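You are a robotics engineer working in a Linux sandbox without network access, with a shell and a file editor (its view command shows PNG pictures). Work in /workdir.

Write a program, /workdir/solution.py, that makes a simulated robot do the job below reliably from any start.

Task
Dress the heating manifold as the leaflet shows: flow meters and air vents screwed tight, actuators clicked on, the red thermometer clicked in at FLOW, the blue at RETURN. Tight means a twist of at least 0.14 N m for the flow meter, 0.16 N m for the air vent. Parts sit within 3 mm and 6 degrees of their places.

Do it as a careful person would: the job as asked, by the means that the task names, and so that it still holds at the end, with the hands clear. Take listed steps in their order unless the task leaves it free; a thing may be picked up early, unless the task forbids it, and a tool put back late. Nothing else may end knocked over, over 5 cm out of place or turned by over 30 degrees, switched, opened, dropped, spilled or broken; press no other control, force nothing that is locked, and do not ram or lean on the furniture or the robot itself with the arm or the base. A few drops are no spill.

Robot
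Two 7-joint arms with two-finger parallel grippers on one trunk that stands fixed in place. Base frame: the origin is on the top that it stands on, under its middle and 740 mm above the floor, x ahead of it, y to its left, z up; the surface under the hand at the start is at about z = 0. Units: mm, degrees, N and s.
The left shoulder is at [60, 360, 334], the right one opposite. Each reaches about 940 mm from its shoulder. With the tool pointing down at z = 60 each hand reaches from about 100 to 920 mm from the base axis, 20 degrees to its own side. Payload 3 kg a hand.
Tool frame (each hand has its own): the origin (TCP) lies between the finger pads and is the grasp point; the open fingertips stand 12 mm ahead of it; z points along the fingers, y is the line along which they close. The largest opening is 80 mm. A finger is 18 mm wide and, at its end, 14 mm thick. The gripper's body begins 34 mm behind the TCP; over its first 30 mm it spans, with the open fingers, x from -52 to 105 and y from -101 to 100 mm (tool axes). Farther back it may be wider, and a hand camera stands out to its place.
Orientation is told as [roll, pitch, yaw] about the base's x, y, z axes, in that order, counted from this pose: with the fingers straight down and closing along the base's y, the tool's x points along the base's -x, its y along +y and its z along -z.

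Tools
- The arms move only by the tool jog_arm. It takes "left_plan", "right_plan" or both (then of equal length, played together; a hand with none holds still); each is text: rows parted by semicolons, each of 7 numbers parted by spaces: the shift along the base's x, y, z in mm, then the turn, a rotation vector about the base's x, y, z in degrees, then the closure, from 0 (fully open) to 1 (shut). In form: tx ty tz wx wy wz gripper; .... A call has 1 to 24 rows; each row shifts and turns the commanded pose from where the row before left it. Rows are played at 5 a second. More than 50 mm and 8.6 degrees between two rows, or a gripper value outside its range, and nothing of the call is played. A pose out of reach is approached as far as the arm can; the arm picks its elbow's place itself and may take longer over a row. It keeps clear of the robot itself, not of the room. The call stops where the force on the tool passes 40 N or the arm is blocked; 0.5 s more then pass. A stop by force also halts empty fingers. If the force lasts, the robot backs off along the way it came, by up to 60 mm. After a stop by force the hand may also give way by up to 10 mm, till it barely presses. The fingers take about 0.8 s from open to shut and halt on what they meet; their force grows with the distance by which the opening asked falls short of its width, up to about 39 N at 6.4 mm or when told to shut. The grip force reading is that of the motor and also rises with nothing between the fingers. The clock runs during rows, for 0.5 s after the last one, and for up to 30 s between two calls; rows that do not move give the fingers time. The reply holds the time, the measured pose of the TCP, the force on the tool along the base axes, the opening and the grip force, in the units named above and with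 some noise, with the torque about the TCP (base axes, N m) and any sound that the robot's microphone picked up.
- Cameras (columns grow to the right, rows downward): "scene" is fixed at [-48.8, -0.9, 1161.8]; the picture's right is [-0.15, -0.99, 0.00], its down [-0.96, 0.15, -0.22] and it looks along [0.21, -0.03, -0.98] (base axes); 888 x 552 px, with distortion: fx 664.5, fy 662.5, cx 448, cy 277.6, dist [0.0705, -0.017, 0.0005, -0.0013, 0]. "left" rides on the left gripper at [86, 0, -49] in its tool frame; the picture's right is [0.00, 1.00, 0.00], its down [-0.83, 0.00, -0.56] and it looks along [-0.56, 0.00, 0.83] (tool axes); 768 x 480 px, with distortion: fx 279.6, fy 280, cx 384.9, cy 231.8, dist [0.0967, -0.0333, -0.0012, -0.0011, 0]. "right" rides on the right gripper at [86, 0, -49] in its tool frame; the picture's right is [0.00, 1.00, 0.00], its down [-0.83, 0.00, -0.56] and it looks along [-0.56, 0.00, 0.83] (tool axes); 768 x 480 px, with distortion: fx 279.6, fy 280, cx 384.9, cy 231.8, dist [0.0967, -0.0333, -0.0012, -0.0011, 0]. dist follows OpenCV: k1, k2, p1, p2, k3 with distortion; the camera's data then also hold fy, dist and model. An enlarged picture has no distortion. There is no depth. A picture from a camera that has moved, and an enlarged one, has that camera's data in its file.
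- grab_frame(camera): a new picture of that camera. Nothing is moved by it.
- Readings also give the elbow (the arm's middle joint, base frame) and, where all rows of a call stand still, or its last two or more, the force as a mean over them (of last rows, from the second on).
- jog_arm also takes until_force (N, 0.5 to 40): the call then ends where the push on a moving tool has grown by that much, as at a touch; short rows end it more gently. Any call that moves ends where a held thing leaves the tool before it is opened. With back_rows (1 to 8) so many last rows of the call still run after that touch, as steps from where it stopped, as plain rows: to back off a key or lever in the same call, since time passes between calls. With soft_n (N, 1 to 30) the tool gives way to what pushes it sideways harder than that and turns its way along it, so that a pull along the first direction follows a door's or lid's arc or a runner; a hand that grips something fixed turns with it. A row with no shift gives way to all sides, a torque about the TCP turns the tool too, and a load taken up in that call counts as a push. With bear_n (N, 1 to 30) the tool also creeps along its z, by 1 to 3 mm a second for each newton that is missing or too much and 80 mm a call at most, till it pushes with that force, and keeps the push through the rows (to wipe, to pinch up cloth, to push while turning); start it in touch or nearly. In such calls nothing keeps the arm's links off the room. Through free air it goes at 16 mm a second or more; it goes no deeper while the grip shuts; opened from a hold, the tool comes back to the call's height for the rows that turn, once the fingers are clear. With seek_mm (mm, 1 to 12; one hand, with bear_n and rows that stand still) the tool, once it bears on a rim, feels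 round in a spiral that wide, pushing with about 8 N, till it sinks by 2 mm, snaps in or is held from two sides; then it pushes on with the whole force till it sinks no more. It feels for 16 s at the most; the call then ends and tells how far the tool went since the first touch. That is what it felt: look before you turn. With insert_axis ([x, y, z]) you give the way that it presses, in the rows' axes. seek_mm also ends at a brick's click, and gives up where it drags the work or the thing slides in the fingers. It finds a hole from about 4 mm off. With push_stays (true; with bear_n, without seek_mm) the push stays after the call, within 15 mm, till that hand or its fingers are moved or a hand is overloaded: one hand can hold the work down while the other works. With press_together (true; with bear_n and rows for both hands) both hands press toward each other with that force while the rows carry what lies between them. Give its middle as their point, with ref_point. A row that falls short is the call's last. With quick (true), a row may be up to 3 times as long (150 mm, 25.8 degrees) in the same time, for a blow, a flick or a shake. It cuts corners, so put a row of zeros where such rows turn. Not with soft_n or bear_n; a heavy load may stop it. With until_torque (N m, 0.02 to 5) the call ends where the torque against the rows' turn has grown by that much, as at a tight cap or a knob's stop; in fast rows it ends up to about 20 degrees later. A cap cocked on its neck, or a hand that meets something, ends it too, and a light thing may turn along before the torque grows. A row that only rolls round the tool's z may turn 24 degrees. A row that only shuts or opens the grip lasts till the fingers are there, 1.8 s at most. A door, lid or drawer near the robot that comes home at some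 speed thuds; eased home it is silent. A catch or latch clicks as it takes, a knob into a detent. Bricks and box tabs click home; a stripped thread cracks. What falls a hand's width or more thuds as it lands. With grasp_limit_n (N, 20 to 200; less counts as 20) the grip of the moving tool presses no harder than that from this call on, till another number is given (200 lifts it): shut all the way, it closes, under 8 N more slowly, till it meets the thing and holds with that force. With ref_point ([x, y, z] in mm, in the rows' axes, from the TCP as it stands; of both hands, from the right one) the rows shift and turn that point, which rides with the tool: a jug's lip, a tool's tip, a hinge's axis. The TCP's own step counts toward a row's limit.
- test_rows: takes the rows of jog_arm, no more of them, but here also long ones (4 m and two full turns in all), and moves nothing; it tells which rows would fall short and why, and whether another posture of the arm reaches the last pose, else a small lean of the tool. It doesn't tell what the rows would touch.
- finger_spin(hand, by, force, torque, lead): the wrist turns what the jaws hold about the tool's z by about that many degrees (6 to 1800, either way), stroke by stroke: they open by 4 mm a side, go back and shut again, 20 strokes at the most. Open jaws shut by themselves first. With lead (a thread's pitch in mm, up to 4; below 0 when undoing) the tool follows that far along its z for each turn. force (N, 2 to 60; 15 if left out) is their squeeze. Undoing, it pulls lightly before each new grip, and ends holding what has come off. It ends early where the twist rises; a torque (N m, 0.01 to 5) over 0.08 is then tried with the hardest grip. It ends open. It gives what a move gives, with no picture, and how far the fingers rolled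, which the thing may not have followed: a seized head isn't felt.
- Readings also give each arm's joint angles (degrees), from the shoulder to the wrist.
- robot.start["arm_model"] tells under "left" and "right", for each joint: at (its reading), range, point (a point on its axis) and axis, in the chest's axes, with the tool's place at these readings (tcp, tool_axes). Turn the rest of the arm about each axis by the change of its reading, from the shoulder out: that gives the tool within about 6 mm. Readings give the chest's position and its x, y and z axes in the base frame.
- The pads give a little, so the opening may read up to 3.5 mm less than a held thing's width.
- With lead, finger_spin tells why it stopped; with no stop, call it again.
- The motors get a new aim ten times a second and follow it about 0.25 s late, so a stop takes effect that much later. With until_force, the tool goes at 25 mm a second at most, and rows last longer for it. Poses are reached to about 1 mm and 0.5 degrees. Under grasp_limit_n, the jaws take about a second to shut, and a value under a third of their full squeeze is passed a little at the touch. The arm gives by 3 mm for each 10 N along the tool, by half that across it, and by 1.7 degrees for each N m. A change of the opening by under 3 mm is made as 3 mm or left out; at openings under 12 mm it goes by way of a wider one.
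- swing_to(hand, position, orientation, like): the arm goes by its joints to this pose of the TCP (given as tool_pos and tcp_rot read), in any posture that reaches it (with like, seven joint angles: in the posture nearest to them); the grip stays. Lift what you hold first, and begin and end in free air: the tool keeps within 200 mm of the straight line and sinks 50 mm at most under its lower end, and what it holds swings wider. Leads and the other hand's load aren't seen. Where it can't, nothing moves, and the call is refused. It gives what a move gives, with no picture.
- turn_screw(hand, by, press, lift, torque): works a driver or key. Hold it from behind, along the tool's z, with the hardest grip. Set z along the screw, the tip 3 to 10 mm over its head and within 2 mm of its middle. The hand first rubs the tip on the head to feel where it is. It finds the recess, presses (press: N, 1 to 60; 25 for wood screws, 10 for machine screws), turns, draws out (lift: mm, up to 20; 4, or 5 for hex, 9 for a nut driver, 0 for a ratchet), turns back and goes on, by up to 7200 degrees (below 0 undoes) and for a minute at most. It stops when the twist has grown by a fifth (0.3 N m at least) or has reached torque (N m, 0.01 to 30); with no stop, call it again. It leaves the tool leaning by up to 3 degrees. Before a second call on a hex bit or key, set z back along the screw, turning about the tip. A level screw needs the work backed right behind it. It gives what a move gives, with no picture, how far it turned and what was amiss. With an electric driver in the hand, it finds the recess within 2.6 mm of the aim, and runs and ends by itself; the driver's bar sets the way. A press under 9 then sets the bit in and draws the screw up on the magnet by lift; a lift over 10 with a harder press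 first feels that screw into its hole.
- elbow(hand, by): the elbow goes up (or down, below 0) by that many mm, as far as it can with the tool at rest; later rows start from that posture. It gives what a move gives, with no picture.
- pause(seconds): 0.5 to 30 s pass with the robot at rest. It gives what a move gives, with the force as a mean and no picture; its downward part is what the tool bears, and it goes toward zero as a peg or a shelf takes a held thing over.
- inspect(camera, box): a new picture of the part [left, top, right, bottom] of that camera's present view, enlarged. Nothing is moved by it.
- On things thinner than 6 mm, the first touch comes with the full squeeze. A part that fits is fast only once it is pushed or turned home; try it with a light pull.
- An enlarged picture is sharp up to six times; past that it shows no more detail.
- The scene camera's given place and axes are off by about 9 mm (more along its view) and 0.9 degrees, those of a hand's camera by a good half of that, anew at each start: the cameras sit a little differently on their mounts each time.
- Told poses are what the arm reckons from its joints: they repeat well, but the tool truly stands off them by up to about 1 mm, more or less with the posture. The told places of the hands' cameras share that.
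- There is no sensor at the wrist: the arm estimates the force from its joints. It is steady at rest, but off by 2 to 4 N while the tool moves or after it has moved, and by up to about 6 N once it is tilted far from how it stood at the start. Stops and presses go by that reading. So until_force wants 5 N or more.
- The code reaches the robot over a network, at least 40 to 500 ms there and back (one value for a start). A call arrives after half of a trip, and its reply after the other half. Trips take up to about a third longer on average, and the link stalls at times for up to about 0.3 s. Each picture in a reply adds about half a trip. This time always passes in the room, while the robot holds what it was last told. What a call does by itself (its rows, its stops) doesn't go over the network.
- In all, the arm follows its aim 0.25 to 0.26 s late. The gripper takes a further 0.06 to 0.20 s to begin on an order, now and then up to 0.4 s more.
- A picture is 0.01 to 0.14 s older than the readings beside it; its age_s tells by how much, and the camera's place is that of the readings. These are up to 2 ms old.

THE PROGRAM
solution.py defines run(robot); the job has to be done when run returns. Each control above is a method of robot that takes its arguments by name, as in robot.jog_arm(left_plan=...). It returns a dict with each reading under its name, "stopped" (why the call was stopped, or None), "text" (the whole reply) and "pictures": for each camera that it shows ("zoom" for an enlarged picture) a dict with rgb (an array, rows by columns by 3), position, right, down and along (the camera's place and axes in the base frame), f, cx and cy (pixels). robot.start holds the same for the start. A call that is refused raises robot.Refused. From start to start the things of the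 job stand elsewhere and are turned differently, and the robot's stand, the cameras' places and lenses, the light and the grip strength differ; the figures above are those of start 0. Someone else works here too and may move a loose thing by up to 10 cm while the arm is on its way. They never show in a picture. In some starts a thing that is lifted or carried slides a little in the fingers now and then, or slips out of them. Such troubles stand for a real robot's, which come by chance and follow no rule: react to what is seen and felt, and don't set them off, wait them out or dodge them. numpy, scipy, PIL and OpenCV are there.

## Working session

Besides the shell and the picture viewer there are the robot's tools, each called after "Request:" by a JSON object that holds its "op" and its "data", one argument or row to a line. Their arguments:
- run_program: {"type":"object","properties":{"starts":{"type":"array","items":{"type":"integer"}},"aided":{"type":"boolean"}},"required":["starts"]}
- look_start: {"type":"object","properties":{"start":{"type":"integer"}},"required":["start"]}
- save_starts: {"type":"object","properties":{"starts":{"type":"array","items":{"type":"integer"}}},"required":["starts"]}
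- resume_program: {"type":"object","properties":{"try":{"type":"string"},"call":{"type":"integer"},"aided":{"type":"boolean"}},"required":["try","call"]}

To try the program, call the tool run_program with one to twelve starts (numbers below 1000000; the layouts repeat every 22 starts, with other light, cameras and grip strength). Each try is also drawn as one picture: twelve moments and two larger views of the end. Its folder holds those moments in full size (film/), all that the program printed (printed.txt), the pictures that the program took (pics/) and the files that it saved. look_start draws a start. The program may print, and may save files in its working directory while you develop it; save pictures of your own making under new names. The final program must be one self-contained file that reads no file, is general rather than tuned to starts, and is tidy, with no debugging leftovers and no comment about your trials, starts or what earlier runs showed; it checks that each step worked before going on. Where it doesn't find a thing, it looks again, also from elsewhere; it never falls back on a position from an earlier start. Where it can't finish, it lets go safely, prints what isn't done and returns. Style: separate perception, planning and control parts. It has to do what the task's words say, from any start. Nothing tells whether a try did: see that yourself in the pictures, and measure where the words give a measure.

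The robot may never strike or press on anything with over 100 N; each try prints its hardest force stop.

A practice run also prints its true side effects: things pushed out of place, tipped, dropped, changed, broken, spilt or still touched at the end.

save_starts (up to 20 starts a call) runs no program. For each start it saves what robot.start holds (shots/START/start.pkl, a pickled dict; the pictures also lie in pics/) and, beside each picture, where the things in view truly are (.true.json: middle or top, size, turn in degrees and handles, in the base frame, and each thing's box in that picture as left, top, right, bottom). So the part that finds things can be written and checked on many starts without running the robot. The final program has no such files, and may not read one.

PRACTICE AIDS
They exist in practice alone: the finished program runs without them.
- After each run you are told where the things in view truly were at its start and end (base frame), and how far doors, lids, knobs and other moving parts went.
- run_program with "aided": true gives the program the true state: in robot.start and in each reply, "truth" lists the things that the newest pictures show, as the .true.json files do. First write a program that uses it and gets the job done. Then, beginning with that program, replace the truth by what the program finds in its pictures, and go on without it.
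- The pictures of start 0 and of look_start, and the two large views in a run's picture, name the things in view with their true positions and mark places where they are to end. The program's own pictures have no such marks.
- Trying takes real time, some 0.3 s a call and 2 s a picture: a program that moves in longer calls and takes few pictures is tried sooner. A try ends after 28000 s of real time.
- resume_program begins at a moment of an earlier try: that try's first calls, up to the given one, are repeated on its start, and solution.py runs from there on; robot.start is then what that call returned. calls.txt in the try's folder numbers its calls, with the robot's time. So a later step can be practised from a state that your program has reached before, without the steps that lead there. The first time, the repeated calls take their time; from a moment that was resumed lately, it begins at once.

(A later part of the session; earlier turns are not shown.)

```bash
cd /workdir && ls && wc -l src/*.py dev/*.py && cat src/00_head.py src/10_shapes.py
```

```text
__pycache__
dev
pics
runs
shots
solution.py
src
start0
v
  168 src/00_head.py
  205 src/10_shapes.py
  240 src/20_view.py
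  116 src/30_find.py
   77 src/40_chain.py
  183 src/45_world.py
  111 src/60_arm.py
   69 src/70_crew.py
   32 dev/base.py
   18 dev/eval_find.py
   50 dev/fit0.py
   23 dev/fit_manifold.py
    0 dev/lathe_tmp.py
   45 dev/meas.py
   15 dev/mont.py
   68 dev/off.py
   33 dev/overlay_fix.py
   11 dev/t_j.py
   14 dev/t_survey.py
   33 dev/t_x.py
   38 dev/x_base.py
 1549 total
"""Dresses a floor heating manifold with two arms, in the order of its leaflet.

Sections: geometry, what the things look like, perception, planning, control, the job.
Lengths are in mm and angles in degrees, in the robot's base frame unless a name says otherwise.
"""
import itertools
from dataclasses import dataclass, field
from functools import cache, cached_property

import cv2
import numpy as np
from scipy.optimize import least_squares
from scipy.spatial.transform import Rotation

# ======================================================================================
# Geometry
# ======================================================================================

EX, EY, UP = np.eye(3)
HANDS = ("left", "right")
TOOL_DOWN = np.diag([-1.0, 1.0, -1.0])


def unit(v):
    v = np.asarray(v, float)
    return v / np.maximum(np.linalg.norm(v, axis=-1, keepdims=True), 1e-12)


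def turn(vector):
    """Rotation matrix of a rotation vector."""
    return cv2.Rodrigues(np.radians(np.asarray(vector, float)))[0]


def turns(axis, angles):
    """Rotation matrices about one axis, one for each angle."""
    cross, angles = np.cross(np.eye(3), axis), np.radians(angles)[:, None, None]
    return np.eye(3) + np.sin(angles) * cross + (1 - np.cos(angles)) * (cross @ cross)


def angle_about(axis, a, b):
    """The angle by which a has to turn about an axis to face the way of b."""
    return np.degrees(np.arctan2(np.cross(a, b) @ axis, np.sum(a * b, -1) - (a @ axis) * (b @ axis)))


def turn_vector(matrix):
    return np.degrees(Rotation.from_matrix(matrix).as_rotvec())


def angle_between(a, b):
    return float(np.degrees(np.arccos(np.clip(unit(a) @ unit(b), -1, 1))))


def turn_onto(a, b):
    """The shortest rotation that takes direction a to direction b."""
    return turn(unit(np.cross(a, b)) * angle_between(a, b))


def direction(heading, tilt=90.0):
    """Unit vector that leans by tilt from the vertical toward heading."""
    h, t = np.radians([heading, tilt])
    return np.array([np.sin(t) * np.cos(h), np.sin(t) * np.sin(h), np.cos(t)])


def heading_of(v):
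    return float(np.degrees(np.arctan2(v[1], v[0])))


def ramp(x, low, high):
    """0 at low, 1 at high and linear between them."""
    return np.clip((x - low) / (high - low), 0, 1)


def grid(*axes):
    """All combinations of the given values, one to a row."""
    return np.stack(np.meshgrid(*axes, indexing="ij"), -1).reshape(-1, len(axes)).astype(float)


def span(half, step):
    return np.linspace(-half, half, 2 * int(np.ceil(half / step)) + 1)


class Pose:
    """A rigid placement. The z axis of a part runs from its foot to its top."""

    def __init__(self, p, R=np.eye(3)):
        self.p, self.R = np.array(p, float), np.array(R, float)

    @classmethod
    def along(cls, p, axis):
        side = unit(np.cross(EY if abs(axis[1]) < 0.9 else EX, axis))
        return cls(p, np.column_stack([side, np.cross(axis, side), axis]))

    @property
    def axis(self):
        return self.R[:, 2]

    def at(self, height):
        return self.p + height * self.axis

    def __call__(self, points):
        return np.asarray(points, float) @ self.R.T + self.p

    def local(self, points):
        return (np.asarray(points, float) - self.p) @ self.R

    def __mul__(self, other):
        return Pose(self(other.p), self.R @ other.R)

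    def inverse(self):
        return Pose(-self.p @ self.R, self.R.T)

    def shifted(self, by):
        return Pose(self.p + by, self.R)

    def turned(self, R, about):
        return Pose(about + R @ (self.p - about), R @ self.R)


class Solid:
    """A box, or a cylinder round its z axis, given by its middle and its half sizes."""

    def __init__(self, pose, half, cylinder=False):
        self.pose, self.half, self.cylinder = pose, np.array(half, float), cylinder

    @classmethod
    def box(cls, x, y, z):
        low, high = np.transpose([x, y, z])
        return cls(Pose((low + high) / 2), (high - low) / 2)

    @classmethod
    def rod(cls, a, b, radius):
        a, b = np.array(a, float), np.array(b, float)
        return cls(Pose.along((a + b) / 2, unit(b - a)), [radius, radius, np.linalg.norm(b - a) / 2], True)

    def moved(self, pose):
        return Solid(pose * self.pose, self.half, self.cylinder)

    def distance(self, points):
        """How far each point lies outside; negative inside."""
        x, y, z = np.abs(self.pose.local(points)).T
        if self.cylinder:
            over = np.array([np.hypot(x, y) - self.half[0], z - self.half[2]])
        else:
            over = np.array([x, y, z]) - self.half[:, None]
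        return np.sqrt(np.sum(np.maximum(over, 0) ** 2, 0)) + np.minimum(over.max(0), 0)

    def surface(self, spacing):
        points = grid(*(span(half, spacing) for half in self.half))
        scale = np.abs(points) / self.half
        if self.cylinder:
            points[:, :2] = unit(points[:, :2]) * self.half[0] * scale[:, :2].max(1, keepdims=True)
        return self.pose(points[scale.max(1) > 0.999])

    def first_hit(self, origin, rays):
        """How far along each ray the solid begins; infinite where the ray misses it."""
        start, rays = self.pose.local(origin), rays @ self.pose.R + 1e-9
        ends = (np.array([-self.half, self.half])[:, None] - start) / rays
        enter, leave = ends.min(0), ends.max(0)
        if self.cylinder:
            flat = np.sum(rays[:, :2] ** 2, 1)
            middle = -(rays[:, :2] @ start[:2]) / flat
            chord = middle ** 2 + (self.half[0] ** 2 - start[:2] @ start[:2]) / flat
            chord = np.sign(chord) * np.sqrt(np.abs(chord))
            enter[:, :2], leave[:, :2] = (middle - chord)[:, None], (middle + chord)[:, None]
        enter, leave = enter.max(1), leave.min(1)
        return np.where((enter < leave) & (leave > 0), enter, np.inf)


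# ======================================================================================
# What the things look like
# ======================================================================================

BRASS, RED, BLUE, PALE, PLAIN = range(5)


class Lathe:
    """A solid of revolution. Its outline lists (radius, height, colour of the face that follows),
    from the underside outward, up the wall and inward across the top."""

    CELL = 0.2

    def __init__(self, outline):
        self.rh = np.array([corner[:2] for corner in outline], float)
        self.colours = np.array([corner[2] for corner in outline])
        self.radius, self.height = self.rh.max(0)
        self.core = np.zeros((int(self.height / self.CELL) + 8, int(self.radius / self.CELL) + 8), np.uint8)
        cv2.fillPoly(self.core, [np.int32(np.round(self.rh / self.CELL + [0, 3]))], 1)
        self.core = cv2.erode(self.core, np.ones((3, 3), np.uint8))
        self.step = np.roll(self.rh, -1, 0) - self.rh
        self.length = np.linalg.norm(self.step, axis=1)
        self.normal = unit(self.step[:, ::-1] * [1, -1])

    def _in_sight(self, points, eye):
        """Which points the solid itself does not hide; all in its own frame."""
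        reach = np.arange(0.8, np.hypot(self.height, 2 * self.radius), 1.3)
        probe = points[:, None] + unit(eye - points)[:, None] * reach[:, None]
        col = np.clip(np.hypot(probe[..., 0], probe[..., 1]) / self.CELL + 0.5, 0, self.core.shape[1] - 1)
        row = np.clip(probe[..., 2] / self.CELL + 3.5, 0, self.core.shape[0] - 1)
        return ~self.core[row.astype(int), col.astype(int)].any(1)

    @staticmethod
    def _points(r, h, phi):
        return np.stack(np.broadcast_arrays(r * np.cos(phi), r * np.sin(phi), h), -1).reshape(-1, 3)

    def edges(self, pose, eye, spacing):
        """Points and tangents of the rims and the silhouette that are seen from eye."""
        eye = pose.local(eye)
        toward, away = np.arctan2(eye[1], eye[0]), max(np.hypot(*eye[:2]), 1e-6)
        points, tangents = [], []
        for (r, h), (dr, dh), (nr, nh), length in zip(self.rh, self.step, self.normal, self.length):
            if r > 0:
                count = max(8, int(2 * np.pi * r / spacing))
                phi = toward + 2 * np.pi * np.arange(count) / count
                points.append(self._points(r, h, phi))
                tangents.append(self._points(1.0, 0.0, phi + np.pi / 2))
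            grazing = (nr * r - nh * (eye[2] - h)) / (nr * away) if nr > 0.1 else 2
            if abs(grazing) < 1 and r + dr > 0:
                count = max(1, int(length / spacing))
                t = (np.arange(count) + 0.5) / count
                for phi in toward + np.arccos(grazing) * np.array([1, -1]):
                    points.append(self._points(r + t * dr, h + t * dh, phi))
                    tangents.append(self._points(np.full(count, dr / length), dh / length, phi))
        points, tangents = np.vstack(points), np.vstack(tangents)
        seen = self._in_sight(points, eye)
        return pose(points[seen]), tangents[seen] @ pose.R.T

    def skin(self, pose, eye, spacing):
        """Points on the coloured faces that are seen from eye, their colours and their apparent areas."""
        eye = pose.local(eye)
        points, colours, areas = [], [], []
        for (r, h), (dr, dh), (nr, nh), length, colour in zip(self.rh, self.step, self.normal, self.length,
                                                              self.colours):
            if colour == PLAIN or r + dr / 2 <= 0:
                continue
            rows, count = max(1, int(length / spacing)), max(8, int(2 * np.pi * (r + dr / 2) / spacing))
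            t, phi = grid((np.arange(rows) + 0.5) / rows, 2 * np.pi * np.arange(count) / count).T
            face = self._points(r + t * dr, h + t * dh, phi)
            facing = np.sum(self._points(nr, nh, phi) * unit(eye - face), 1)
            front = facing > 0.25
            points.append(face[front])
            colours.append(np.full(front.sum(), colour))
            areas.append((facing * length / rows * 2 * np.pi * (r + t * dr) / count)[front])
        points = np.vstack(points)
        seen = self._in_sight(points, eye)
        return pose(points[seen]), np.concatenate(colours)[seen], np.concatenate(areas)[seen]


class Kind(Lathe):
    """One sort of part. Besides standing on its foot it may lie with its axis at the given tilt.
    It is searched for by its mark: a colour and the height at which there is most of it."""

    def __init__(self, name, count, outline, hull, mark, lying=None):
        super().__init__(outline)
        self.name, self.count, self.mark, self.lying = name, count, mark, lying
        self.solids = [Solid.rod(low * UP, high * UP, radius) for radius, low, high in hull]

    def resting(self, place, axis=UP):
        """The pose on the table with the middle of the part over a place."""
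        foot = np.array([*place[:2], 0.0]) - axis * self.height / 2
        foot[2] = np.max(self.rh @ [np.hypot(*axis[:2]), -axis[2]])
        return Pose.along(foot, axis)

    def middle(self, pose):
        return pose.at(self.height / 2)


def thermometer(name, colour):
    return Kind(name, 1, [(0, 0, PLAIN), (4, 0, PLAIN), (4, 18, PLAIN), (20, 18, colour), (20, 30.5, colour),
                          (18.5, 32, colour), (16.5, 32, PALE), (0, 32, PLAIN)],
                hull=[(4, 0, 18), (20, 18, 32)], mark=(colour, 28), lying=48.4)


METER = Kind("flow meter", 4, [(0, 12, PLAIN), (8.5, 12, PLAIN), (8.5, 0, BRASS), (12, 0, BRASS), (12, 20, BRASS),
                               (10, 22, BRASS), (8, 22, PALE), (8, 34.7, PLAIN), (8, 38, PALE), (8, 54, PALE),
                               (6, 56, PALE), (0, 56, PLAIN)],
             hull=[(12, 0, 22), (8, 22, 56)], mark=(BRASS, 11), lying=96.7)
VENT = Kind("air vent", 2, [(0, 12, PLAIN), (9, 12, PLAIN), (9, 0, BRASS), (13.5, 0, BRASS), (13.5, 14, BRASS),
                            (16, 17, BRASS), (16, 42, BRASS), (13, 46, BRASS), (5, 46, PLAIN), (5, 54, PLAIN),
                            (0, 54, PLAIN)],
            hull=[(16, 0, 46), (5, 46, 54)], mark=(BRASS, 24), lying=90.0)
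COLLAR = Kind("locking collar", 4, [(12.6, 0, PLAIN), (17, 0, RED), (17, 16, RED), (13.8, 16, RED), (12.6, 14.8, RED)],
              hull=[(17, 0, 16)], mark=(RED, 12))
RING = Kind("adapter ring", 4, [(12.4, 0, PLAIN), (16.5, 0, PALE), (16.5, 11, PALE), (13.4, 11, PALE),
                                (12.4, 10, PALE)],
            hull=[(16.5, 0, 11)], mark=(PALE, 8))
ACTUATOR = Kind("actuator", 4, [(0, 19, PLAIN), (17, 19, PLAIN), (17, 1.5, PLAIN), (18.5, 0, PALE), (20.5, 0, PALE),
                                (20.5, 46, PALE), (17.5, 50, PALE), (10, 50, BLUE), (10, 53, BLUE), (0, 53, PLAIN)],
                hull=[(20.5, 0, 50), (10, 50, 53)], mark=(PALE, 25), lying=90.0)
RED_DIAL, BLUE_DIAL = thermometer("red thermometer", RED), thermometer("blue thermometer", BLUE)
KINDS = (METER, VENT, COLLAR, RED_DIAL, BLUE_DIAL, RING, ACTUATOR)


def stud(radius, height, chamfer):
    return Lathe([(0, 0, PLAIN), (radius, 0, BRASS), (radius, height - chamfer, BRASS),
                  (radius - chamfer, height, BRASS), (0, height, PLAIN)])


class Manifold:
    """The manifold and what stands with it, in a frame on the table under the first RETURN valve."""

    BAR, RACKED, FLOW, RETURN = 66.5, 6.0, 90.0, 0.0
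    CIRCUITS, VENT_END, WELL_END = (0.0, -50.0, -100.0, -150.0), -215.0, 69.0
    METER_STUD, VENT_STUD, VALVE = stud(7.75, 10.4, 1), stud(8.5, 10.4, 1), stud(12, 12.5, 1.5)
    WELL = Lathe([(4.4, 0, PLAIN), (9, 0, BRASS), (9, 19.6, BRASS), (5.85, 19.6, PLAIN), (4.4, 18.2, PLAIN)])
    MIDDLE = np.array([45.0, -70.0, BAR])

    def __init__(self, pose):
        self.pose = pose

    def on_bar(self, bar, y, height=0.0):
        return self.pose * Pose([bar, y, self.BAR + height])

    @property
    def fittings(self):
        """The turned brass fittings on the bars, each with its pose."""
        rows = [(self.METER_STUD, self.FLOW, y) for y in self.CIRCUITS]
        rows += [(self.VALVE, self.RETURN, y) for y in self.CIRCUITS]
        for bar in (self.FLOW, self.RETURN):
            rows += [(self.VENT_STUD, bar, self.VENT_END), (self.WELL, bar, self.WELL_END)]
        return [(shape, self.on_bar(bar, y)) for shape, bar, y in rows]

    @cached_property
    def solids(self):
        """Board, bars, ball valves, the thermometers' rack and the two walls of the corner."""
        own = [Solid.box((-41, 131), (-255, 110), (-50, 10)), Solid.box((164, 194), (-42, 62), (-50, 24)),
               Solid.box((435, 900), (-900, 1500), (-50, 2000)), Solid.box((-900, 900), (-1200, -660), (-50, 2000))]
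        for bar in (self.FLOW, self.RETURN):
            own += [Solid.box((bar - 16, bar + 16), (-233, 101), (10, self.BAR)),
                    Solid.box((bar - 19, bar + 19), (40, 101), (10, self.BAR - 2))]
        return [solid.moved(self.pose) for solid in own]

    def on_table(self, points):
        """Which points lie over the part of the table where the job is laid out."""
        x, y, _ = np.moveaxis(self.pose.local(points), -1, 0)
        return (x > -370) & (x < 425) & (y > -655) & (y < 640)


class Leaflet:
    """The sloping sheet, in a frame at the middle of its foot with z up the slope."""

    width, height = 430.0, 308.0
    USUAL = Pose([234, -44, 0], turn(30 * EY))

    @classmethod
    def solid(cls, pose, wider=0.0):
        half = cls.width / 2 + wider
        return Solid.box((0, 150), (-half, half), (-90, cls.height + 4)).moved(pose)

    @classmethod
    def edges(cls, pose, eye, spacing):
        foot, side = span(cls.width / 2, 4 * spacing), np.arange(0, cls.height / 2, 4 * spacing)
        points = np.vstack([grid([0], foot, [0]), grid([0], [-cls.width / 2, cls.width / 2], side)])
        return pose(points), np.repeat([EY, UP], [len(foot), 2 * len(side)], 0) @ pose.R.T


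# The gripper in its tool frame, and the robot's own stand in the base frame.
HAND_CAMERA = Pose([86, 0, -49], np.column_stack([EY, unit([-0.827, 0, -0.562]), unit([-0.562, 0, 0.827])]))
HAND = [Solid.box((-21, 21), (-101, 101), (-108, -34)), Solid.box((-52, -21), (-23, 23), (-82, -45)),
        Solid.box((-13, 13), (-13, 13), (-25, 2)).moved(HAND_CAMERA),
        Solid.box((21, 87), (-13, 13), (-108, -64)), Solid.rod([0, 0, -108], [0, 0, -210], 50)]
STAND = [Solid.rod([0, 0, -50], [0, 0, 60], 48), Solid.box((-60, 65), (-24, 24), (60, 130)),
         Solid.rod([0, 0, 130], [0, 0, 1300], 30),
         *(Solid.box((-90, 135), (y - 95, y + 95), (-50, 14)) for y in (360, -360)),
         *(Solid.rod([60, y, 0], [60, y, 400], 80) for y in (360, -360))]


def fingers(opening):
    half = opening / 2
    return [Solid.box((-x, x), sorted((side * half, side * (half + thick))), z)
            for side in (1, -1) for x, thick, z in ((9, 15, (-6, 12)), (10, 21, (-20, -6)), (11, 27, (-34, -20)))]
```

```bash
cd /workdir && cat src/20_view.py src/30_find.py
```

```text
# ======================================================================================
# Perception
# ======================================================================================


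class Camera:
    """What is learnt about a hand camera: its error on the mount and the colour that the table has for it."""

    def __init__(self):
        self.error = Pose(np.zeros(3))
        self.table = None


class View:
    """One picture, the camera's place and the known solids that may hide things in it."""

    def __init__(self, picture, camera, screens=()):
        self.rgb, self.camera, self.screens = picture["rgb"], camera, list(screens)
        axes = np.transpose([picture["right"], picture["down"], picture["along"]])
        self.told = Pose(picture["position"], Rotation.from_matrix(axes).as_matrix())
        self.focal = np.array([picture["f"], picture.get("fy", picture["f"])])
        self.centre = np.array([picture["cx"], picture["cy"]])
        self.lens = np.array(picture.get("dist", np.zeros(5)), float)
        self.size = np.array(self.rgb.shape[1::-1])
        self.smoothed = {}

    @property
    def pose(self):
        return self.told * self.camera.error

    def image(self, local):
        """Pixels of points that are given in the camera's frame."""
        depth = np.maximum(local[..., 2], 1.0)
        x, y = local[..., 0] / depth, local[..., 1] / depth
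        k1, k2, p1, p2, k3 = self.lens
        r2 = np.minimum(x * x + y * y, 2.6)
        gain = 1 + r2 * (k1 + r2 * (k2 + r2 * k3))
        bent = [x * gain + 2 * p1 * x * y + p2 * (r2 + 2 * x * x), y * gain + 2 * p2 * x * y + p1 * (r2 + 2 * y * y)]
        return np.stack(bent, -1) * self.focal + self.centre

    def rays(self, pixels):
        matrix = np.array([[self.focal[0], 0, self.centre[0]], [0, self.focal[1], self.centre[1]], [0, 0, 1]])
        flat = cv2.undistortPoints(np.reshape(pixels, (-1, 1, 2)).astype(float), matrix, self.lens)[:, 0]
        return np.c_[flat, np.ones(len(flat))] @ self.pose.R.T

    def on_level(self, pixels, z):
        rays = self.rays(pixels)
        return self.pose.p + rays * ((z - self.pose.p[2]) / np.minimum(rays[:, 2:], -1e-6))

    def scale(self, point):
        """Pixels to the millimetre at a point."""
        return self.focal[0] / max(self.pose.local(point)[2], 1.0)

    @cached_property
    def depth(self):
        """How far the sight is free, at every fourth pixel."""
        columns, rows = (np.arange(2, size, 4) for size in self.size)
        rays, free = self.rays(grid(rows, columns)[:, ::-1]), np.full(len(rows) * len(columns), 1e4)
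        for solid in self.screens:
            free = np.minimum(free, solid.first_hit(self.pose.p, rays))
        return cv2.erode(free.reshape(len(rows), -1).astype(np.float32), np.ones((3, 3)))

    def look(self, points):
        """The pixels of points, and whether each is in sight."""
        local = self.pose.local(points)
        pixels = self.image(local)
        cell = np.clip(pixels, 0, self.size - 1).astype(int) // 4
        inside = np.all((pixels > 5) & (pixels < self.size - 6), -1) & (local[..., 2] > 20)
        return pixels, inside & (local[..., 2] < self.depth[cell[..., 1], cell[..., 0]] + 6)

    def tones(self, blur):
        """Logarithms of brightness, of red over green and of green over blue."""
        blur = round(max(blur, 0.6) * 2) / 2
        if blur not in self.smoothed:
            mix = np.array([[0.2, 0.4, 0.1], [1, -1, 0], [0, 1, -1]], np.float32)
            self.smoothed[blur] = cv2.GaussianBlur(np.log(self.rgb + np.float32(12)) @ mix.T, (0, 0), blur)
        return self.smoothed[blur]

    @cached_property
    def colours(self):
        """For each pixel, how much it looks like BRASS, RED, BLUE and PALE; the table is the reference."""
        red, yellow = np.moveaxis(self.tones(1)[..., 1:] - self.camera.table, -1, 0)
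        is_red, is_blue = ramp(red - 0.3 * yellow, 0.2, 0.45), ramp(red + yellow, -0.7, -0.95)
        is_brass = ramp(yellow, 0.12, 0.35) * (1 - is_red)
        is_pale = ramp(red + yellow, -0.1, -0.25) * (1 - is_blue) * (1 - is_red)
        return np.dstack([is_brass, is_red, is_blue, is_pale]).astype(np.float32)


def sample(image, pixels):
    flat = pixels.reshape(-1, pixels.shape[-2], 2).astype(np.float32)
    values = cv2.remap(image, flat, None, cv2.INTER_LINEAR, borderMode=cv2.BORDER_REPLICATE)
    return values.reshape(*pixels.shape[:-1], -1)


def learn_table(camera, views):
    """Most of the ground in front of the robot is bare table."""
    ground = grid(np.arange(150, 600, 10), np.arange(-550, 550, 10), [0])
    tones = []
    for view in views:
        pixels, seen = view.look(ground)
        tones.append(sample(view.tones(1), pixels)[seen, 1:])
    camera.table = np.median(np.vstack(tones), 0)


def across(view, points, tangents):
    """Unit vectors in the picture at right angles to an outline."""
    ahead, here = (view.image(view.pose.local(p)) for p in (points + 0.1 * tangents, points))
    return unit(ahead - here)[:, ::-1] * [1, -1]


def match_edges(view, shape, pose, reach):
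    """Pairs points of a shape's outline with the nearest clear edges in the picture."""
    scale = view.scale(pose.at(shape.height / 2))
    points, tangents = shape.edges(pose, view.pose.p, max(1.0, 1.5 / scale))
    pixels, seen = view.look(points)
    if seen.sum() < 10:
        return None
    points, pixels, normals = points[seen], pixels[seen], across(view, points[seen], tangents[seen])
    reach = max(reach * scale, 1.0)
    steps = np.arange(-np.ceil(2 * reach) - 2, np.ceil(2 * reach) + 3) / 2
    line = pixels[:, None] + normals[:, None] * steps[:, None]
    beside = normals[:, None, ::-1] * [1, -1] * max(0.4 * scale, 0.7)
    tones = view.tones(min(0.4 * scale, 1.5))
    profile = sum(sample(tones, line + side * beside) for side in (-1, 0, 1)) / 3
    slope = np.linalg.norm(profile[:, 2:] - profile[:, :-2], axis=2)
    before, here, after, steps = slope[:, :-2], slope[:, 1:-1], slope[:, 2:], steps[2:-2]
    merit = np.minimum(here, 0.3) * ((here > before) & (here >= after)) * np.exp(-(steps / reach) ** 2)
    best = np.arange(len(points)), merit.argmax(1)
    bend = np.minimum(before[best] - 2 * here[best] + after[best], -1e-9)
    found = pixels + normals * (steps[best[1]] + 0.25 * (before[best] - after[best]) / bend)[:, None]
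    clear = merit[best] > 0.012
    return pose.local(points[clear]), normals[clear], found[clear], reach


def fit(arrange, spreads, reaches):
    """Finds the numbers with which outlines lie best on the edges in their pictures.

    arrange(numbers) lists (view, shape, pose); the numbers start at zero and are expected within spreads."""
    spreads, numbers = np.array(spreads, float), np.zeros(len(spreads))
    for reach in reaches:
        matches = [match_edges(*sighting, reach) for sighting in arrange(numbers)]

        def misses(trial):
            rows = [np.zeros(0)]
            for (view, _, pose), match in zip(arrange(trial), matches):
                if match:
                    points, normals, found, pixels = match
                    rows.append(np.sum((view.image(view.pose.local(pose(points))) - found) * normals, 1) / pixels)
            return np.concatenate(rows) * 2.5

        miss = misses(numbers)
        slopes = np.column_stack([(misses(numbers + step) - miss) / 0.01 for step in np.diag(spreads) * 0.01])
        change = np.zeros(len(spreads))
        for _ in range(4):
            weighted = slopes.T / (1 + (miss + slopes @ change) ** 2) / 10
            change = -np.linalg.solve(weighted @ slopes + np.eye(len(change)), weighted @ miss + numbers / spreads)
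        numbers = numbers + change * spreads
    return numbers


def flat_pose(x, y, heading):
    return Pose([x, y, 0], turn(heading * UP))


def find_manifold(views):
    """Slides the pattern of brass fittings and bare steel over the pictures."""
    plain = Manifold(Pose(-Manifold.MIDDLE * [1, 1, 0]))
    brass = np.array([pose.at(shape.height / 2) for shape, pose in plain.fittings])
    steel = plain.pose(grid([plain.RETURN, plain.FLOW], [25, -25, -75, -125, -185], [plain.BAR]))
    xs, ys = np.arange(0, 720, 3.0), np.arange(-600, 600, 3.0)
    maps = []
    for colour, level in ((BRASS, brass[0, 2]), (PALE, plain.BAR)):
        looks = [(view, *view.look(grid(xs, ys, [level]).reshape(len(xs), -1, 3))) for view in views]
        total = sum(sample(view.colours, pixels)[..., colour] * seen for view, pixels, seen in looks)
        maps.append(cv2.GaussianBlur(total / (sum(seen for *_, seen in looks) + 0.1), (0, 0), 1.5).astype(np.float32))
    best = (0.0, None)
    for heading in span(60, 3):
        score = 1.0
        for image, points in zip(maps, (brass, steel)):
            shifts = np.round(flat_pose(0, 0, heading)(points)[:, :2] / 3).astype(int)
            score = score * sum(np.roll(image, -shift, (0, 1)) for shift in shifts) / len(shifts)
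        i, j = np.unravel_index(score.argmax(), score.shape)
        if score[i, j] > best[0]:
            best = (score[i, j], flat_pose(xs[i], ys[j], heading) * plain.pose)
    return Manifold(best[1]) if best[0] > 0.3 else None


def align_view(view, manifold):
    """The shift of the manifold over the table with which its fittings look most like brass in one view."""
    shifts = grid(span(18, 1.5), span(18, 1.5), [0])
    score = np.zeros(len(shifts))
    for shape, pose in manifold.fittings:
        points, _, areas = shape.skin(pose, view.pose.p, 4.0)
        pixels, seen = view.look(points + shifts[:, None])
        score += (sample(view.colours, pixels)[..., BRASS] * seen) @ areas
    return shifts[score.argmax()]


def calibrate(camera, views, manifold):
    """Finds the error of one camera's mount together with the manifold's exact pose."""
    feet = np.array([pose.p for _, pose in manifold.fittings])
    views = [view for view in views if view.look(feet + 10 * UP)[1].sum() >= 4]
    targets = [unit(view.pose.local(feet + align_view(view, manifold))) for view in views]
    spreads = np.array([10, 10, 3, 6, 6, 6, 0.7, 0.7, 0.7])

    def arrange(numbers):
        camera.error = Pose(numbers[3:6], turn(numbers[6:]))
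        return Manifold(manifold.pose * flat_pose(*numbers[:3]))

    def misses(numbers):
        points = np.array([pose.p for _, pose in arrange(numbers).fittings])
        rows = [(unit(view.pose.local(points)) - target).ravel() * 100 for view, target in zip(views, targets)]
        return np.concatenate([*rows, numbers / spreads])

    rough = least_squares(misses, np.zeros(len(spreads)), loss="soft_l1").x

    def sightings(numbers):
        fittings = arrange(rough + numbers).fittings
        return [(view, shape, pose) for view in views for shape, pose in fittings]

    return arrange(rough + fit(sightings, spreads, (3, 2.5, 2, 1.5, 1, 0.7, 0.7)))


def find_leaflet(views, manifold):
    """The leaflet stands behind the manifold, more or less to one side."""
    usual = manifold.pose * Leaflet.USUAL
    ys = span(600, 2)
    strip = usual(grid([0], ys, [10, 25, 40, 55]).reshape(len(ys), -1, 3))
    looks = [(view, *view.look(strip)) for view in views]
    pale = sum(np.sum((sample(view.colours, pixels)[..., PALE] - 0.5) * seen, 1) for view, pixels, seen in looks)
    pale /= sum(seen.sum(1) for *_, seen in looks) + 0.1
    rough = usual * Pose(EY * ys[np.convolve(pale, np.ones(int(Leaflet.width / 2)), "same").argmax()])

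    def place(numbers):
        return rough.turned(turn(numbers[2] * UP), rough.p).shifted([*numbers[:2], 0])

    return place(fit(lambda numbers: [(view, Leaflet, place(numbers)) for view in views], (10, 10, 3), (12, 8, 5, 3)))


def likeness(view, kind, pose, shifts=np.zeros((1, 3)), tolerance=0.7):
    """For each shift of a pose: how well the picture shows the part there (0 to 1), and how much of it is in sight."""
    scale = view.scale(kind.middle(pose))
    points, colours, areas = kind.skin(pose, view.pose.p, 3.5)
    pixels, seen = view.look(points + shifts[:, None])
    agree = np.take_along_axis(sample(view.colours, pixels), colours[None, :, None], 2)[..., 0]
    weights = seen * areas / np.sqrt(np.bincount(colours, areas))[colours]
    colour = np.sum(agree * weights, 1) / (weights.sum(1) + 1e-6)
    in_sight = seen @ areas / areas.sum()

    points, tangents = kind.edges(pose, view.pose.p, 3.5)
    pixels, seen = view.look(points + shifts[:, None])
    blur = max(tolerance * scale, 1.0)
    normals = across(view, points, tangents) * 1.3 * blur
    tones = view.tones(blur * 0.8)
    over, along = (np.linalg.norm(sample(tones, pixels + way) - sample(tones, pixels - way), axis=2)
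                   for way in (normals, normals[:, ::-1] * [1, -1]))
    edge = np.sum(ramp(over - 2 * along, 0.01, 0.1) * seen, 1) / (seen.sum(1) + 1e-6)
    return np.sqrt(colour * edge), in_sight


def best_views(views, kind, pose, count):
    """The views that show most of a part, and show it largest."""
    probes = pose(grid([-kind.radius, kind.radius], [-kind.radius, kind.radius], [0.3, 0.9]) * [0.7, 0.7, kind.height])
    merits = []
    for view in views:
        steep = unit(view.pose.p - pose.p)[2]
        merits.append(view.look(probes)[1].mean() ** 3 * view.scale(pose.p) * ramp(steep, 0.2, 0.8))
    return [views[i] for i in np.argsort(merits)[::-1][:count] if merits[i] > 0.25 * max(merits) > 0]


def judge(views, kind, pose, shifts=np.zeros((1, 3)), tolerance=0.7):
    """The likeness over several views, for each shift."""
    if not views:
        return np.zeros(len(shifts))
    scores, weights = np.moveaxis([likeness(view, kind, pose, shifts, tolerance) for view in views], 1, 0)
    return np.sum(scores * weights ** 2, 0) / np.maximum(np.sum(weights ** 2, 0), 0.3)


def refine(views, shape, pose, spreads, reaches, frame=np.eye(3)):
    """Fits a pose to the pictures. The spreads are those of its shift and its turn, in the axes of frame."""
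    middle = pose.at(shape.height / 2)

    def place(numbers):
        return pose.turned(turn(frame @ numbers[3:]), middle).shifted(frame @ numbers[:3])

    return place(fit(lambda numbers: [(view, shape, place(numbers)) for view in views], spreads, reaches))


def refine_resting(views, kind, pose, reaches=(2.5, 1.8, 1.2, 0.8)):
    loose = 8.0 if 20 < angle_between(pose.axis, UP) < 70 else 0.4
    return refine(views, kind, pose, (4, 4, 0.4 + loose / 4, loose, loose, 10), reaches)


def colour_peaks(views, colour, level, size, cells):
    """The cells over which the views agree most on a colour at some height."""
    total, count = np.zeros((2, *cells.shape[:2]), np.float32)
    for view in views:
        pixels, seen = view.look(cells + level * UP)
        total += sample(view.colours, pixels)[..., colour] * seen
        count += seen
    pitch = np.linalg.norm(cells[0, 0] - cells[0, 1])
    share = cv2.GaussianBlur(total / np.maximum(count, 1), (0, 0), 0.75 * size / pitch)
    return cells[(share >= cv2.dilate(share, np.ones((7, 7)))) & (share > 0.08)]


def rests(kind, manifold):
    """The ways in which a part may rest, each as its poses over the origin for all headings."""
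    ways = [[kind.resting(np.zeros(2))]]
    if kind in (RED_DIAL, BLUE_DIAL):
        ways = [[Pose(manifold.RACKED * UP)]]
    if kind.lying:
        ways.append([kind.resting(np.zeros(2), direction(heading, kind.lying)) for heading in range(0, 360, 15)])
    return ways


def guesses(views, kind, manifold, cells):
    """Rough poses of what might be parts of a kind."""
    colour, height = kind.mark
    shifts = grid(span(8, 2), span(8, 2), [0])
    for poses in rests(kind, manifold):
        for peak in colour_peaks(views, colour, poses[0].at(height)[2], kind.radius, cells):
            placed = [pose.shifted(peak - pose.at(height) * [1, 1, 0]) for pose in poses]
            chosen = best_views(views, kind, placed[0], 2)
            if judge(chosen, kind, placed[0], shifts, 2.0).max() < 0.15:
                continue
            scores = np.array([judge(chosen, kind, pose, shifts, 1.5) for pose in placed])
            best = scores.max(1)
            for i in np.argsort(best)[::-1]:
                if best[i] > max(0.3, 0.8 * best.max()) and best[i] >= max(best[i - 1], best[(i + 1) % len(best)]):
                    yield placed[i].shifted(shifts[scores[i].argmax()])


def overlap(kind, pose, other_kind, other_pose):
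    core = pose(np.outer(np.linspace(0.2, 0.8, 4) * kind.height, UP))
    return min(solid.moved(other_pose).distance(core).min() for solid in other_kind.solids) < 6


def find_parts(views, manifold, kinds, middle, reach, least=0.45):
    """Lists (score, kind, pose) for the loose parts near a place, the surest first."""
    xs, ys = (middle[i] + span(reach[i], 3) for i in range(2))
    cells = grid(xs, ys, [0]).reshape(len(xs), len(ys), 3)
    found = []
    for kind in kinds:
        for pose in guesses(views, kind, manifold, cells):
            if manifold.on_table(pose.p):
                chosen = best_views(views, kind, pose, 4)
                pose = refine_resting(chosen, kind, pose)
                found.append((float(judge(chosen, kind, pose)[0]), kind, pose))
    kept = []
    for score, kind, pose in sorted(found, key=lambda entry: -entry[0]):
        if score > least and not any(overlap(kind, pose, *entry[1:]) for entry in kept):
            kept.append((score, kind, pose))
    return kept
```

```bash
cd /workdir && cat src/40_chain.py src/45_world.py
```

```text
# ======================================================================================
# Planning
# ======================================================================================


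class Chain:
    """Kinematics of one arm. The first three axes meet in the shoulder, the fifth and sixth in the wrist."""

    MARGIN = 4.0
    EASE = np.array([20, 20, 20, 8, 20, 15, 20])

    def __init__(self, model, chest):
        self.zero = np.array(model["at"], float)
        self.low, self.high = np.array(model["range"], float).T + [[self.MARGIN], [-self.MARGIN]]
        self.points = chest(model["point"])
        self.axes = unit(np.array(model["axis"]) @ chest.R.T)
        self.tool = chest * Pose(model["tcp"], Rotation.from_matrix(np.transpose(model["tool_axes"])).as_matrix())
        self.shoulder = self.points[0]
        self.neutral = np.array([10.0, -25.0, 0.0, 135.0, 0.0, 80.0, 0.0])

    def forward(self, q):
        """The tool's pose and each joint's point."""
        R, shift, points = np.eye(3), np.zeros(3), np.empty((7, 3))
        for i, change in enumerate(q - self.zero):
            points[i] = R @ self.points[i] + shift
            R = R @ turn(self.axes[i] * change)
            shift = points[i] - R @ self.points[i]
        return Pose(shift, R) * self.tool, points

    def _pair(self, i, a, b, branch):
        """Turns of joints i and i + 1 that together take a to b."""
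        u, v = self.axes[i], self.axes[i + 1]
        rest = np.sum(a * a, -1) - (b @ u) ** 2 - (a @ v) ** 2
        between = np.outer(b @ u, u) + np.outer(a @ v, v) + np.outer(branch * np.sqrt(rest), np.cross(u, v))
        return angle_about(u, between, b), angle_about(v, a, between)

    def _postures(self, target, rolls):
        """All postures that reach a pose of the tool with the last joint at one of the given angles."""
        shoulder, elbow, wrist, flange = self.points[[0, 3, 4, 6]]
        roll, hand_branch, arm_branch = grid(rolls, [1, -1], [1, -1]).T
        change = np.zeros((7, len(roll)))
        change[6] = roll - self.zero[6]
        motion = target * self.tool.inverse()
        R = motion.R @ turns(self.axes[6], -change[6])
        upper, lower, reach = shoulder - elbow, wrist - elbow, shoulder - motion(flange) - R @ (wrist - flange)
        with np.errstate(invalid="ignore"):
            cosine = (upper @ upper + lower @ lower - np.sum(reach * reach, 1)) / 2
            opening = np.degrees(np.arccos(cosine / np.linalg.norm(upper) / np.linalg.norm(lower)))
            change[3] = angle_about(self.axes[3], lower, upper) - opening
            unbend = turns(self.axes[3], -change[3])
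            change[4:6] = self._pair(4, np.einsum("nij,ni->nj", R, reach), unbend @ upper - lower, hand_branch)
            R = R @ turns(self.axes[5], -change[5]) @ turns(self.axes[4], -change[4]) @ unbend
            change[0:2] = self._pair(0, np.tile(self.axes[2], (len(R), 1)), R @ self.axes[2], arm_branch)
            twist = turns(self.axes[1], -change[1]) @ turns(self.axes[0], -change[0]) @ R
            change[2] = angle_about(self.axes[2], self.axes[1], twist @ self.axes[1])
            middle = (self.low + self.high) / 2
            q = (self.zero + change.T - middle + 180) % 360 - 180 + middle
            return q[np.all((q >= self.low) & (q <= self.high), 1)]

    def awkwardness(self, q):
        """Grows with the elbow's swing to the side, the wrist's twist and the nearness of a joint's limit."""
        tight = ramp(np.minimum(q - self.low, self.high - q), self.EASE, 0)
        swing = np.abs(q[..., 2]) * ramp(np.abs(q[..., 1]), -1, 10)
        return swing / 60 + np.abs(q[..., 4]) / 200 + np.sum(tight ** 2, -1)

    def solve(self, target, near=None):
        """The easiest posture for a pose of the tool, or the one nearest to a given posture; None if out of reach."""
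        rolls = np.arange(self.low[6], self.high[6], 3) if near is None else near[6] + span(45, 3)
        for _ in range(2):
            found = self._postures(target, rolls)
            if not len(found):
                return None
            q = found[np.argmin(self.awkwardness(found) if near is None else np.sum((found - near) ** 2, 1))]
            rolls = q[6] + span(3, 0.125)
        return q


@dataclass(eq=False)
class Part:
    kind: Kind
    pose: Pose
    seated: bool = False

    @property
    def solids(self):
        return [solid.moved(self.pose) for solid in self.kind.solids]

    @property
    def middle(self):
        return self.kind.middle(self.pose)


@cache
def hand_points(opening):
    return np.vstack([solid.surface(11) for solid in HAND] + [solid.surface(7) for solid in fingers(opening)])


def load_points(kind, pose):
    return pose(np.vstack([solid.surface(7) for solid in kind.solids]))


class Obstacles:
    """A set of solids, and how far points keep from them."""

    FAR = 60.0

    def __init__(self, solids):
        self.solids = solids
        self.p, self.R = (np.array([getattr(solid.pose, name) for solid in solids]) for name in "pR")
        self.half = np.array([solid.half for solid in solids])

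    def _box_gaps(self, points):
        local = np.abs((points - self.p[:, None]) @ self.R)
        return np.linalg.norm(np.maximum(local - self.half[:, None], 0), axis=2)

    def gap(self, points, radii=0.0):
        """The least distance between the solids and balls round the points, FAR at the most."""
        cells = np.round(points / 50)
        _, first = np.unique(cells @ [1e6, 1e3, 1], return_index=True)
        bounds = self._box_gaps(cells[first] * 50).min(1) - 44 - np.max(radii)
        least = self.FAR
        for i in np.argsort(bounds):
            if bounds[i] >= least or least < 0:
                break
            least = min(least, np.min(self.solids[i].distance(points) - radii))
        return least


class World:
    """Everything that is known to be on the table, and where the arms are."""

    def __init__(self, chains):
        self.chains, self.joints = chains, {}
        self.manifold, self.leaflet, self.parts = None, None, []
        self.surveyed = False

    def furniture(self):
        if self.manifold is None:
            return list(STAND)
        leaflet = [Leaflet.solid(self.leaflet)] if self.leaflet else []
        return STAND + self.manifold.solids + leaflet

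    def unknown(self):
        """Room that has to stay free until it has been looked at."""
        if self.surveyed:
            return []
        low = Solid.box((-200, 900), (-900, 900), (-50, 90))
        if self.manifold is None:
            return [low, Solid.box((590, 900), (-900, 900), (0, 280)), Solid.box((-200, 900), (-900, -520), (0, 2000))]
        return [low, Leaflet.solid((self.manifold.pose * Leaflet.USUAL).shifted(-20 * EX), wider=150)]

    def parked(self, side):
        """A folded posture high above the arm's own base, with the hand's flat side toward the wall."""
        return np.array([-5.0 if side == "left" else 5.0, -40.0, 0.0, 130.0, 0.0, 90.0, -90.0])

    def arm_solids(self, side):
        tool, points = self.chains[side].forward(self.joints[side])
        links = [Solid.rod(a - 50 * unit(b - a), b + 50 * unit(b - a), radius)
                 for a, b, radius in ((points[0], points[3], 90), (points[3], points[4], 80))]
        return links + [Solid.rod(tool.at(12), tool.at(-270), 115)]

    def obstacles(self, side, but=()):
        """What one arm has to keep clear of."""
        solids = self.furniture() + self.unknown() + self.arm_solids(other(side))
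        if self.manifold:
            solids += [Solid.rod(pose.p, pose.at(shape.height), shape.radius) for shape, pose in self.manifold.fittings]
        return Obstacles(solids + [solid for part in self.parts if part not in but for solid in part.solids])


def other(side):
    return HANDS[1 - HANDS.index(side)]


def arm_gap(chain, q, obstacles):
    """How far the elbow, the forearm and the wrist keep from the table and the obstacles."""
    tool, points = chain.forward(q)
    elbow, wrist = points[3], points[4]
    balls = np.vstack([np.linspace(elbow, wrist, 7), tool.at(-210), tool([40, -40, -135]), tool([40, 40, -135])])
    radii = np.array([80, 80, 75, 70, 70, 70, 65, 60, 35, 35])
    return min(obstacles.gap(balls, radii), np.min(balls[:, 2] - radii))


class Router:
    """Finds ways for one arm through free air, as postures that are joined by straight lines in joint space."""

    GAP = 15.0

    def __init__(self, world, side, body, but=()):
        self.chain, self.body, self.obstacles = world.chains[side], body, world.obstacles(side, but)

    def gap(self, q):
        points = self.chain.forward(q)[0](self.body)
        return min(self.obstacles.gap(points), points[:, 2].min(), arm_gap(self.chain, q, self.obstacles))

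    def _leg(self, a, b):
        """Postures along a straight leg, closer together where it passes near something; None if it is blocked."""
        count = int(np.abs(b - a).max() / 4) + 2
        line = np.linspace(a, b, count)
        ends = [min(self.GAP, self.gap(q)) - 2 for q in (a, b)]
        stops, last, least = [], a, np.inf
        for i, q in enumerate(line[1:], 1):
            gap = self.gap(q)
            if gap < min(self.GAP, ends[0] + 2 * i, ends[1] + 2 * (count - 1 - i)):
                return None
            least = min(least, gap)
            if i == count - 1 or np.abs(q - last)[:6].max() > (60 if least >= Obstacles.FAR else 25):
                stops.append(q)
                last, least = q, np.inf
        return stops

    def _raised(self, q, height):
        """A posture like q with the tool at a height, and drawn in toward the arm's easy reach."""
        tool, shoulder = self.chain.forward(q)[0], self.chain.shoulder
        out = (tool.p - shoulder) * [1, 1, 0]
        reach = np.linalg.norm(out)
        pull = unit(out) * (np.clip(reach, 400, 480) - reach) * ramp(height, 200, 320)
        return self.chain.solve(tool.shifted(pull + max(0.0, height - tool.p[2]) * UP), q)

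    def route(self, start, goal):
        ways = [[]]
        for height in (200, 280, 380):
            first, last = self._raised(start, height), self._raised(goal, height)
            ways += [[first], [last], [first, last]]
        neutral = self.chain.neutral
        ways += [[*way[:1], neutral, *way[1:]] for way in ways[::3]]
        for way in ways:
            if any(q is None for q in way):
                continue
            stops = []
            for a, b in itertools.pairwise([start, *way, goal]):
                leg = self._leg(a, b)
                if leg is None:
                    break
                stops += leg
            else:
                return stops
        return None


def camera_over(target, distance, heading, lean):
    """The tool's pose with which its camera looks at a point, leaning from straight down toward a heading."""
    R = turn(heading * UP) @ turn((angle_between(HAND_CAMERA.axis, UP) - lean) * EY) @ TOOL_DOWN
    return Pose(target - R @ HAND_CAMERA.at(distance), R)


def vantages(world, side, target, distance, heading, lean, body):
    """Postures from which a hand camera sees a point, the nearest to the wanted view first."""
    router, found = Router(world, side, body), []
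    for swing, tip, back in grid([0, 30, -30, 60, -60, 90, -90], [0, 12, 25], [1, 1.25]):
        tool = camera_over(target, distance * back, heading + swing, lean + tip)
        found.append((abs(swing) / 60 + tip / 20 + (back - 1) * 3, tool))
    for _, tool in sorted(found, key=lambda entry: entry[0]):
        q = router.chain.solve(tool)
        if q is None or router.chain.awkwardness(q) > 1 or router.gap(q) < 35:
            continue
        if min(solid.first_hit(tool(HAND_CAMERA.p), (target - tool(HAND_CAMERA.p))[None])[0]
               for solid in world.furniture()) > 0.9:
            yield q
```

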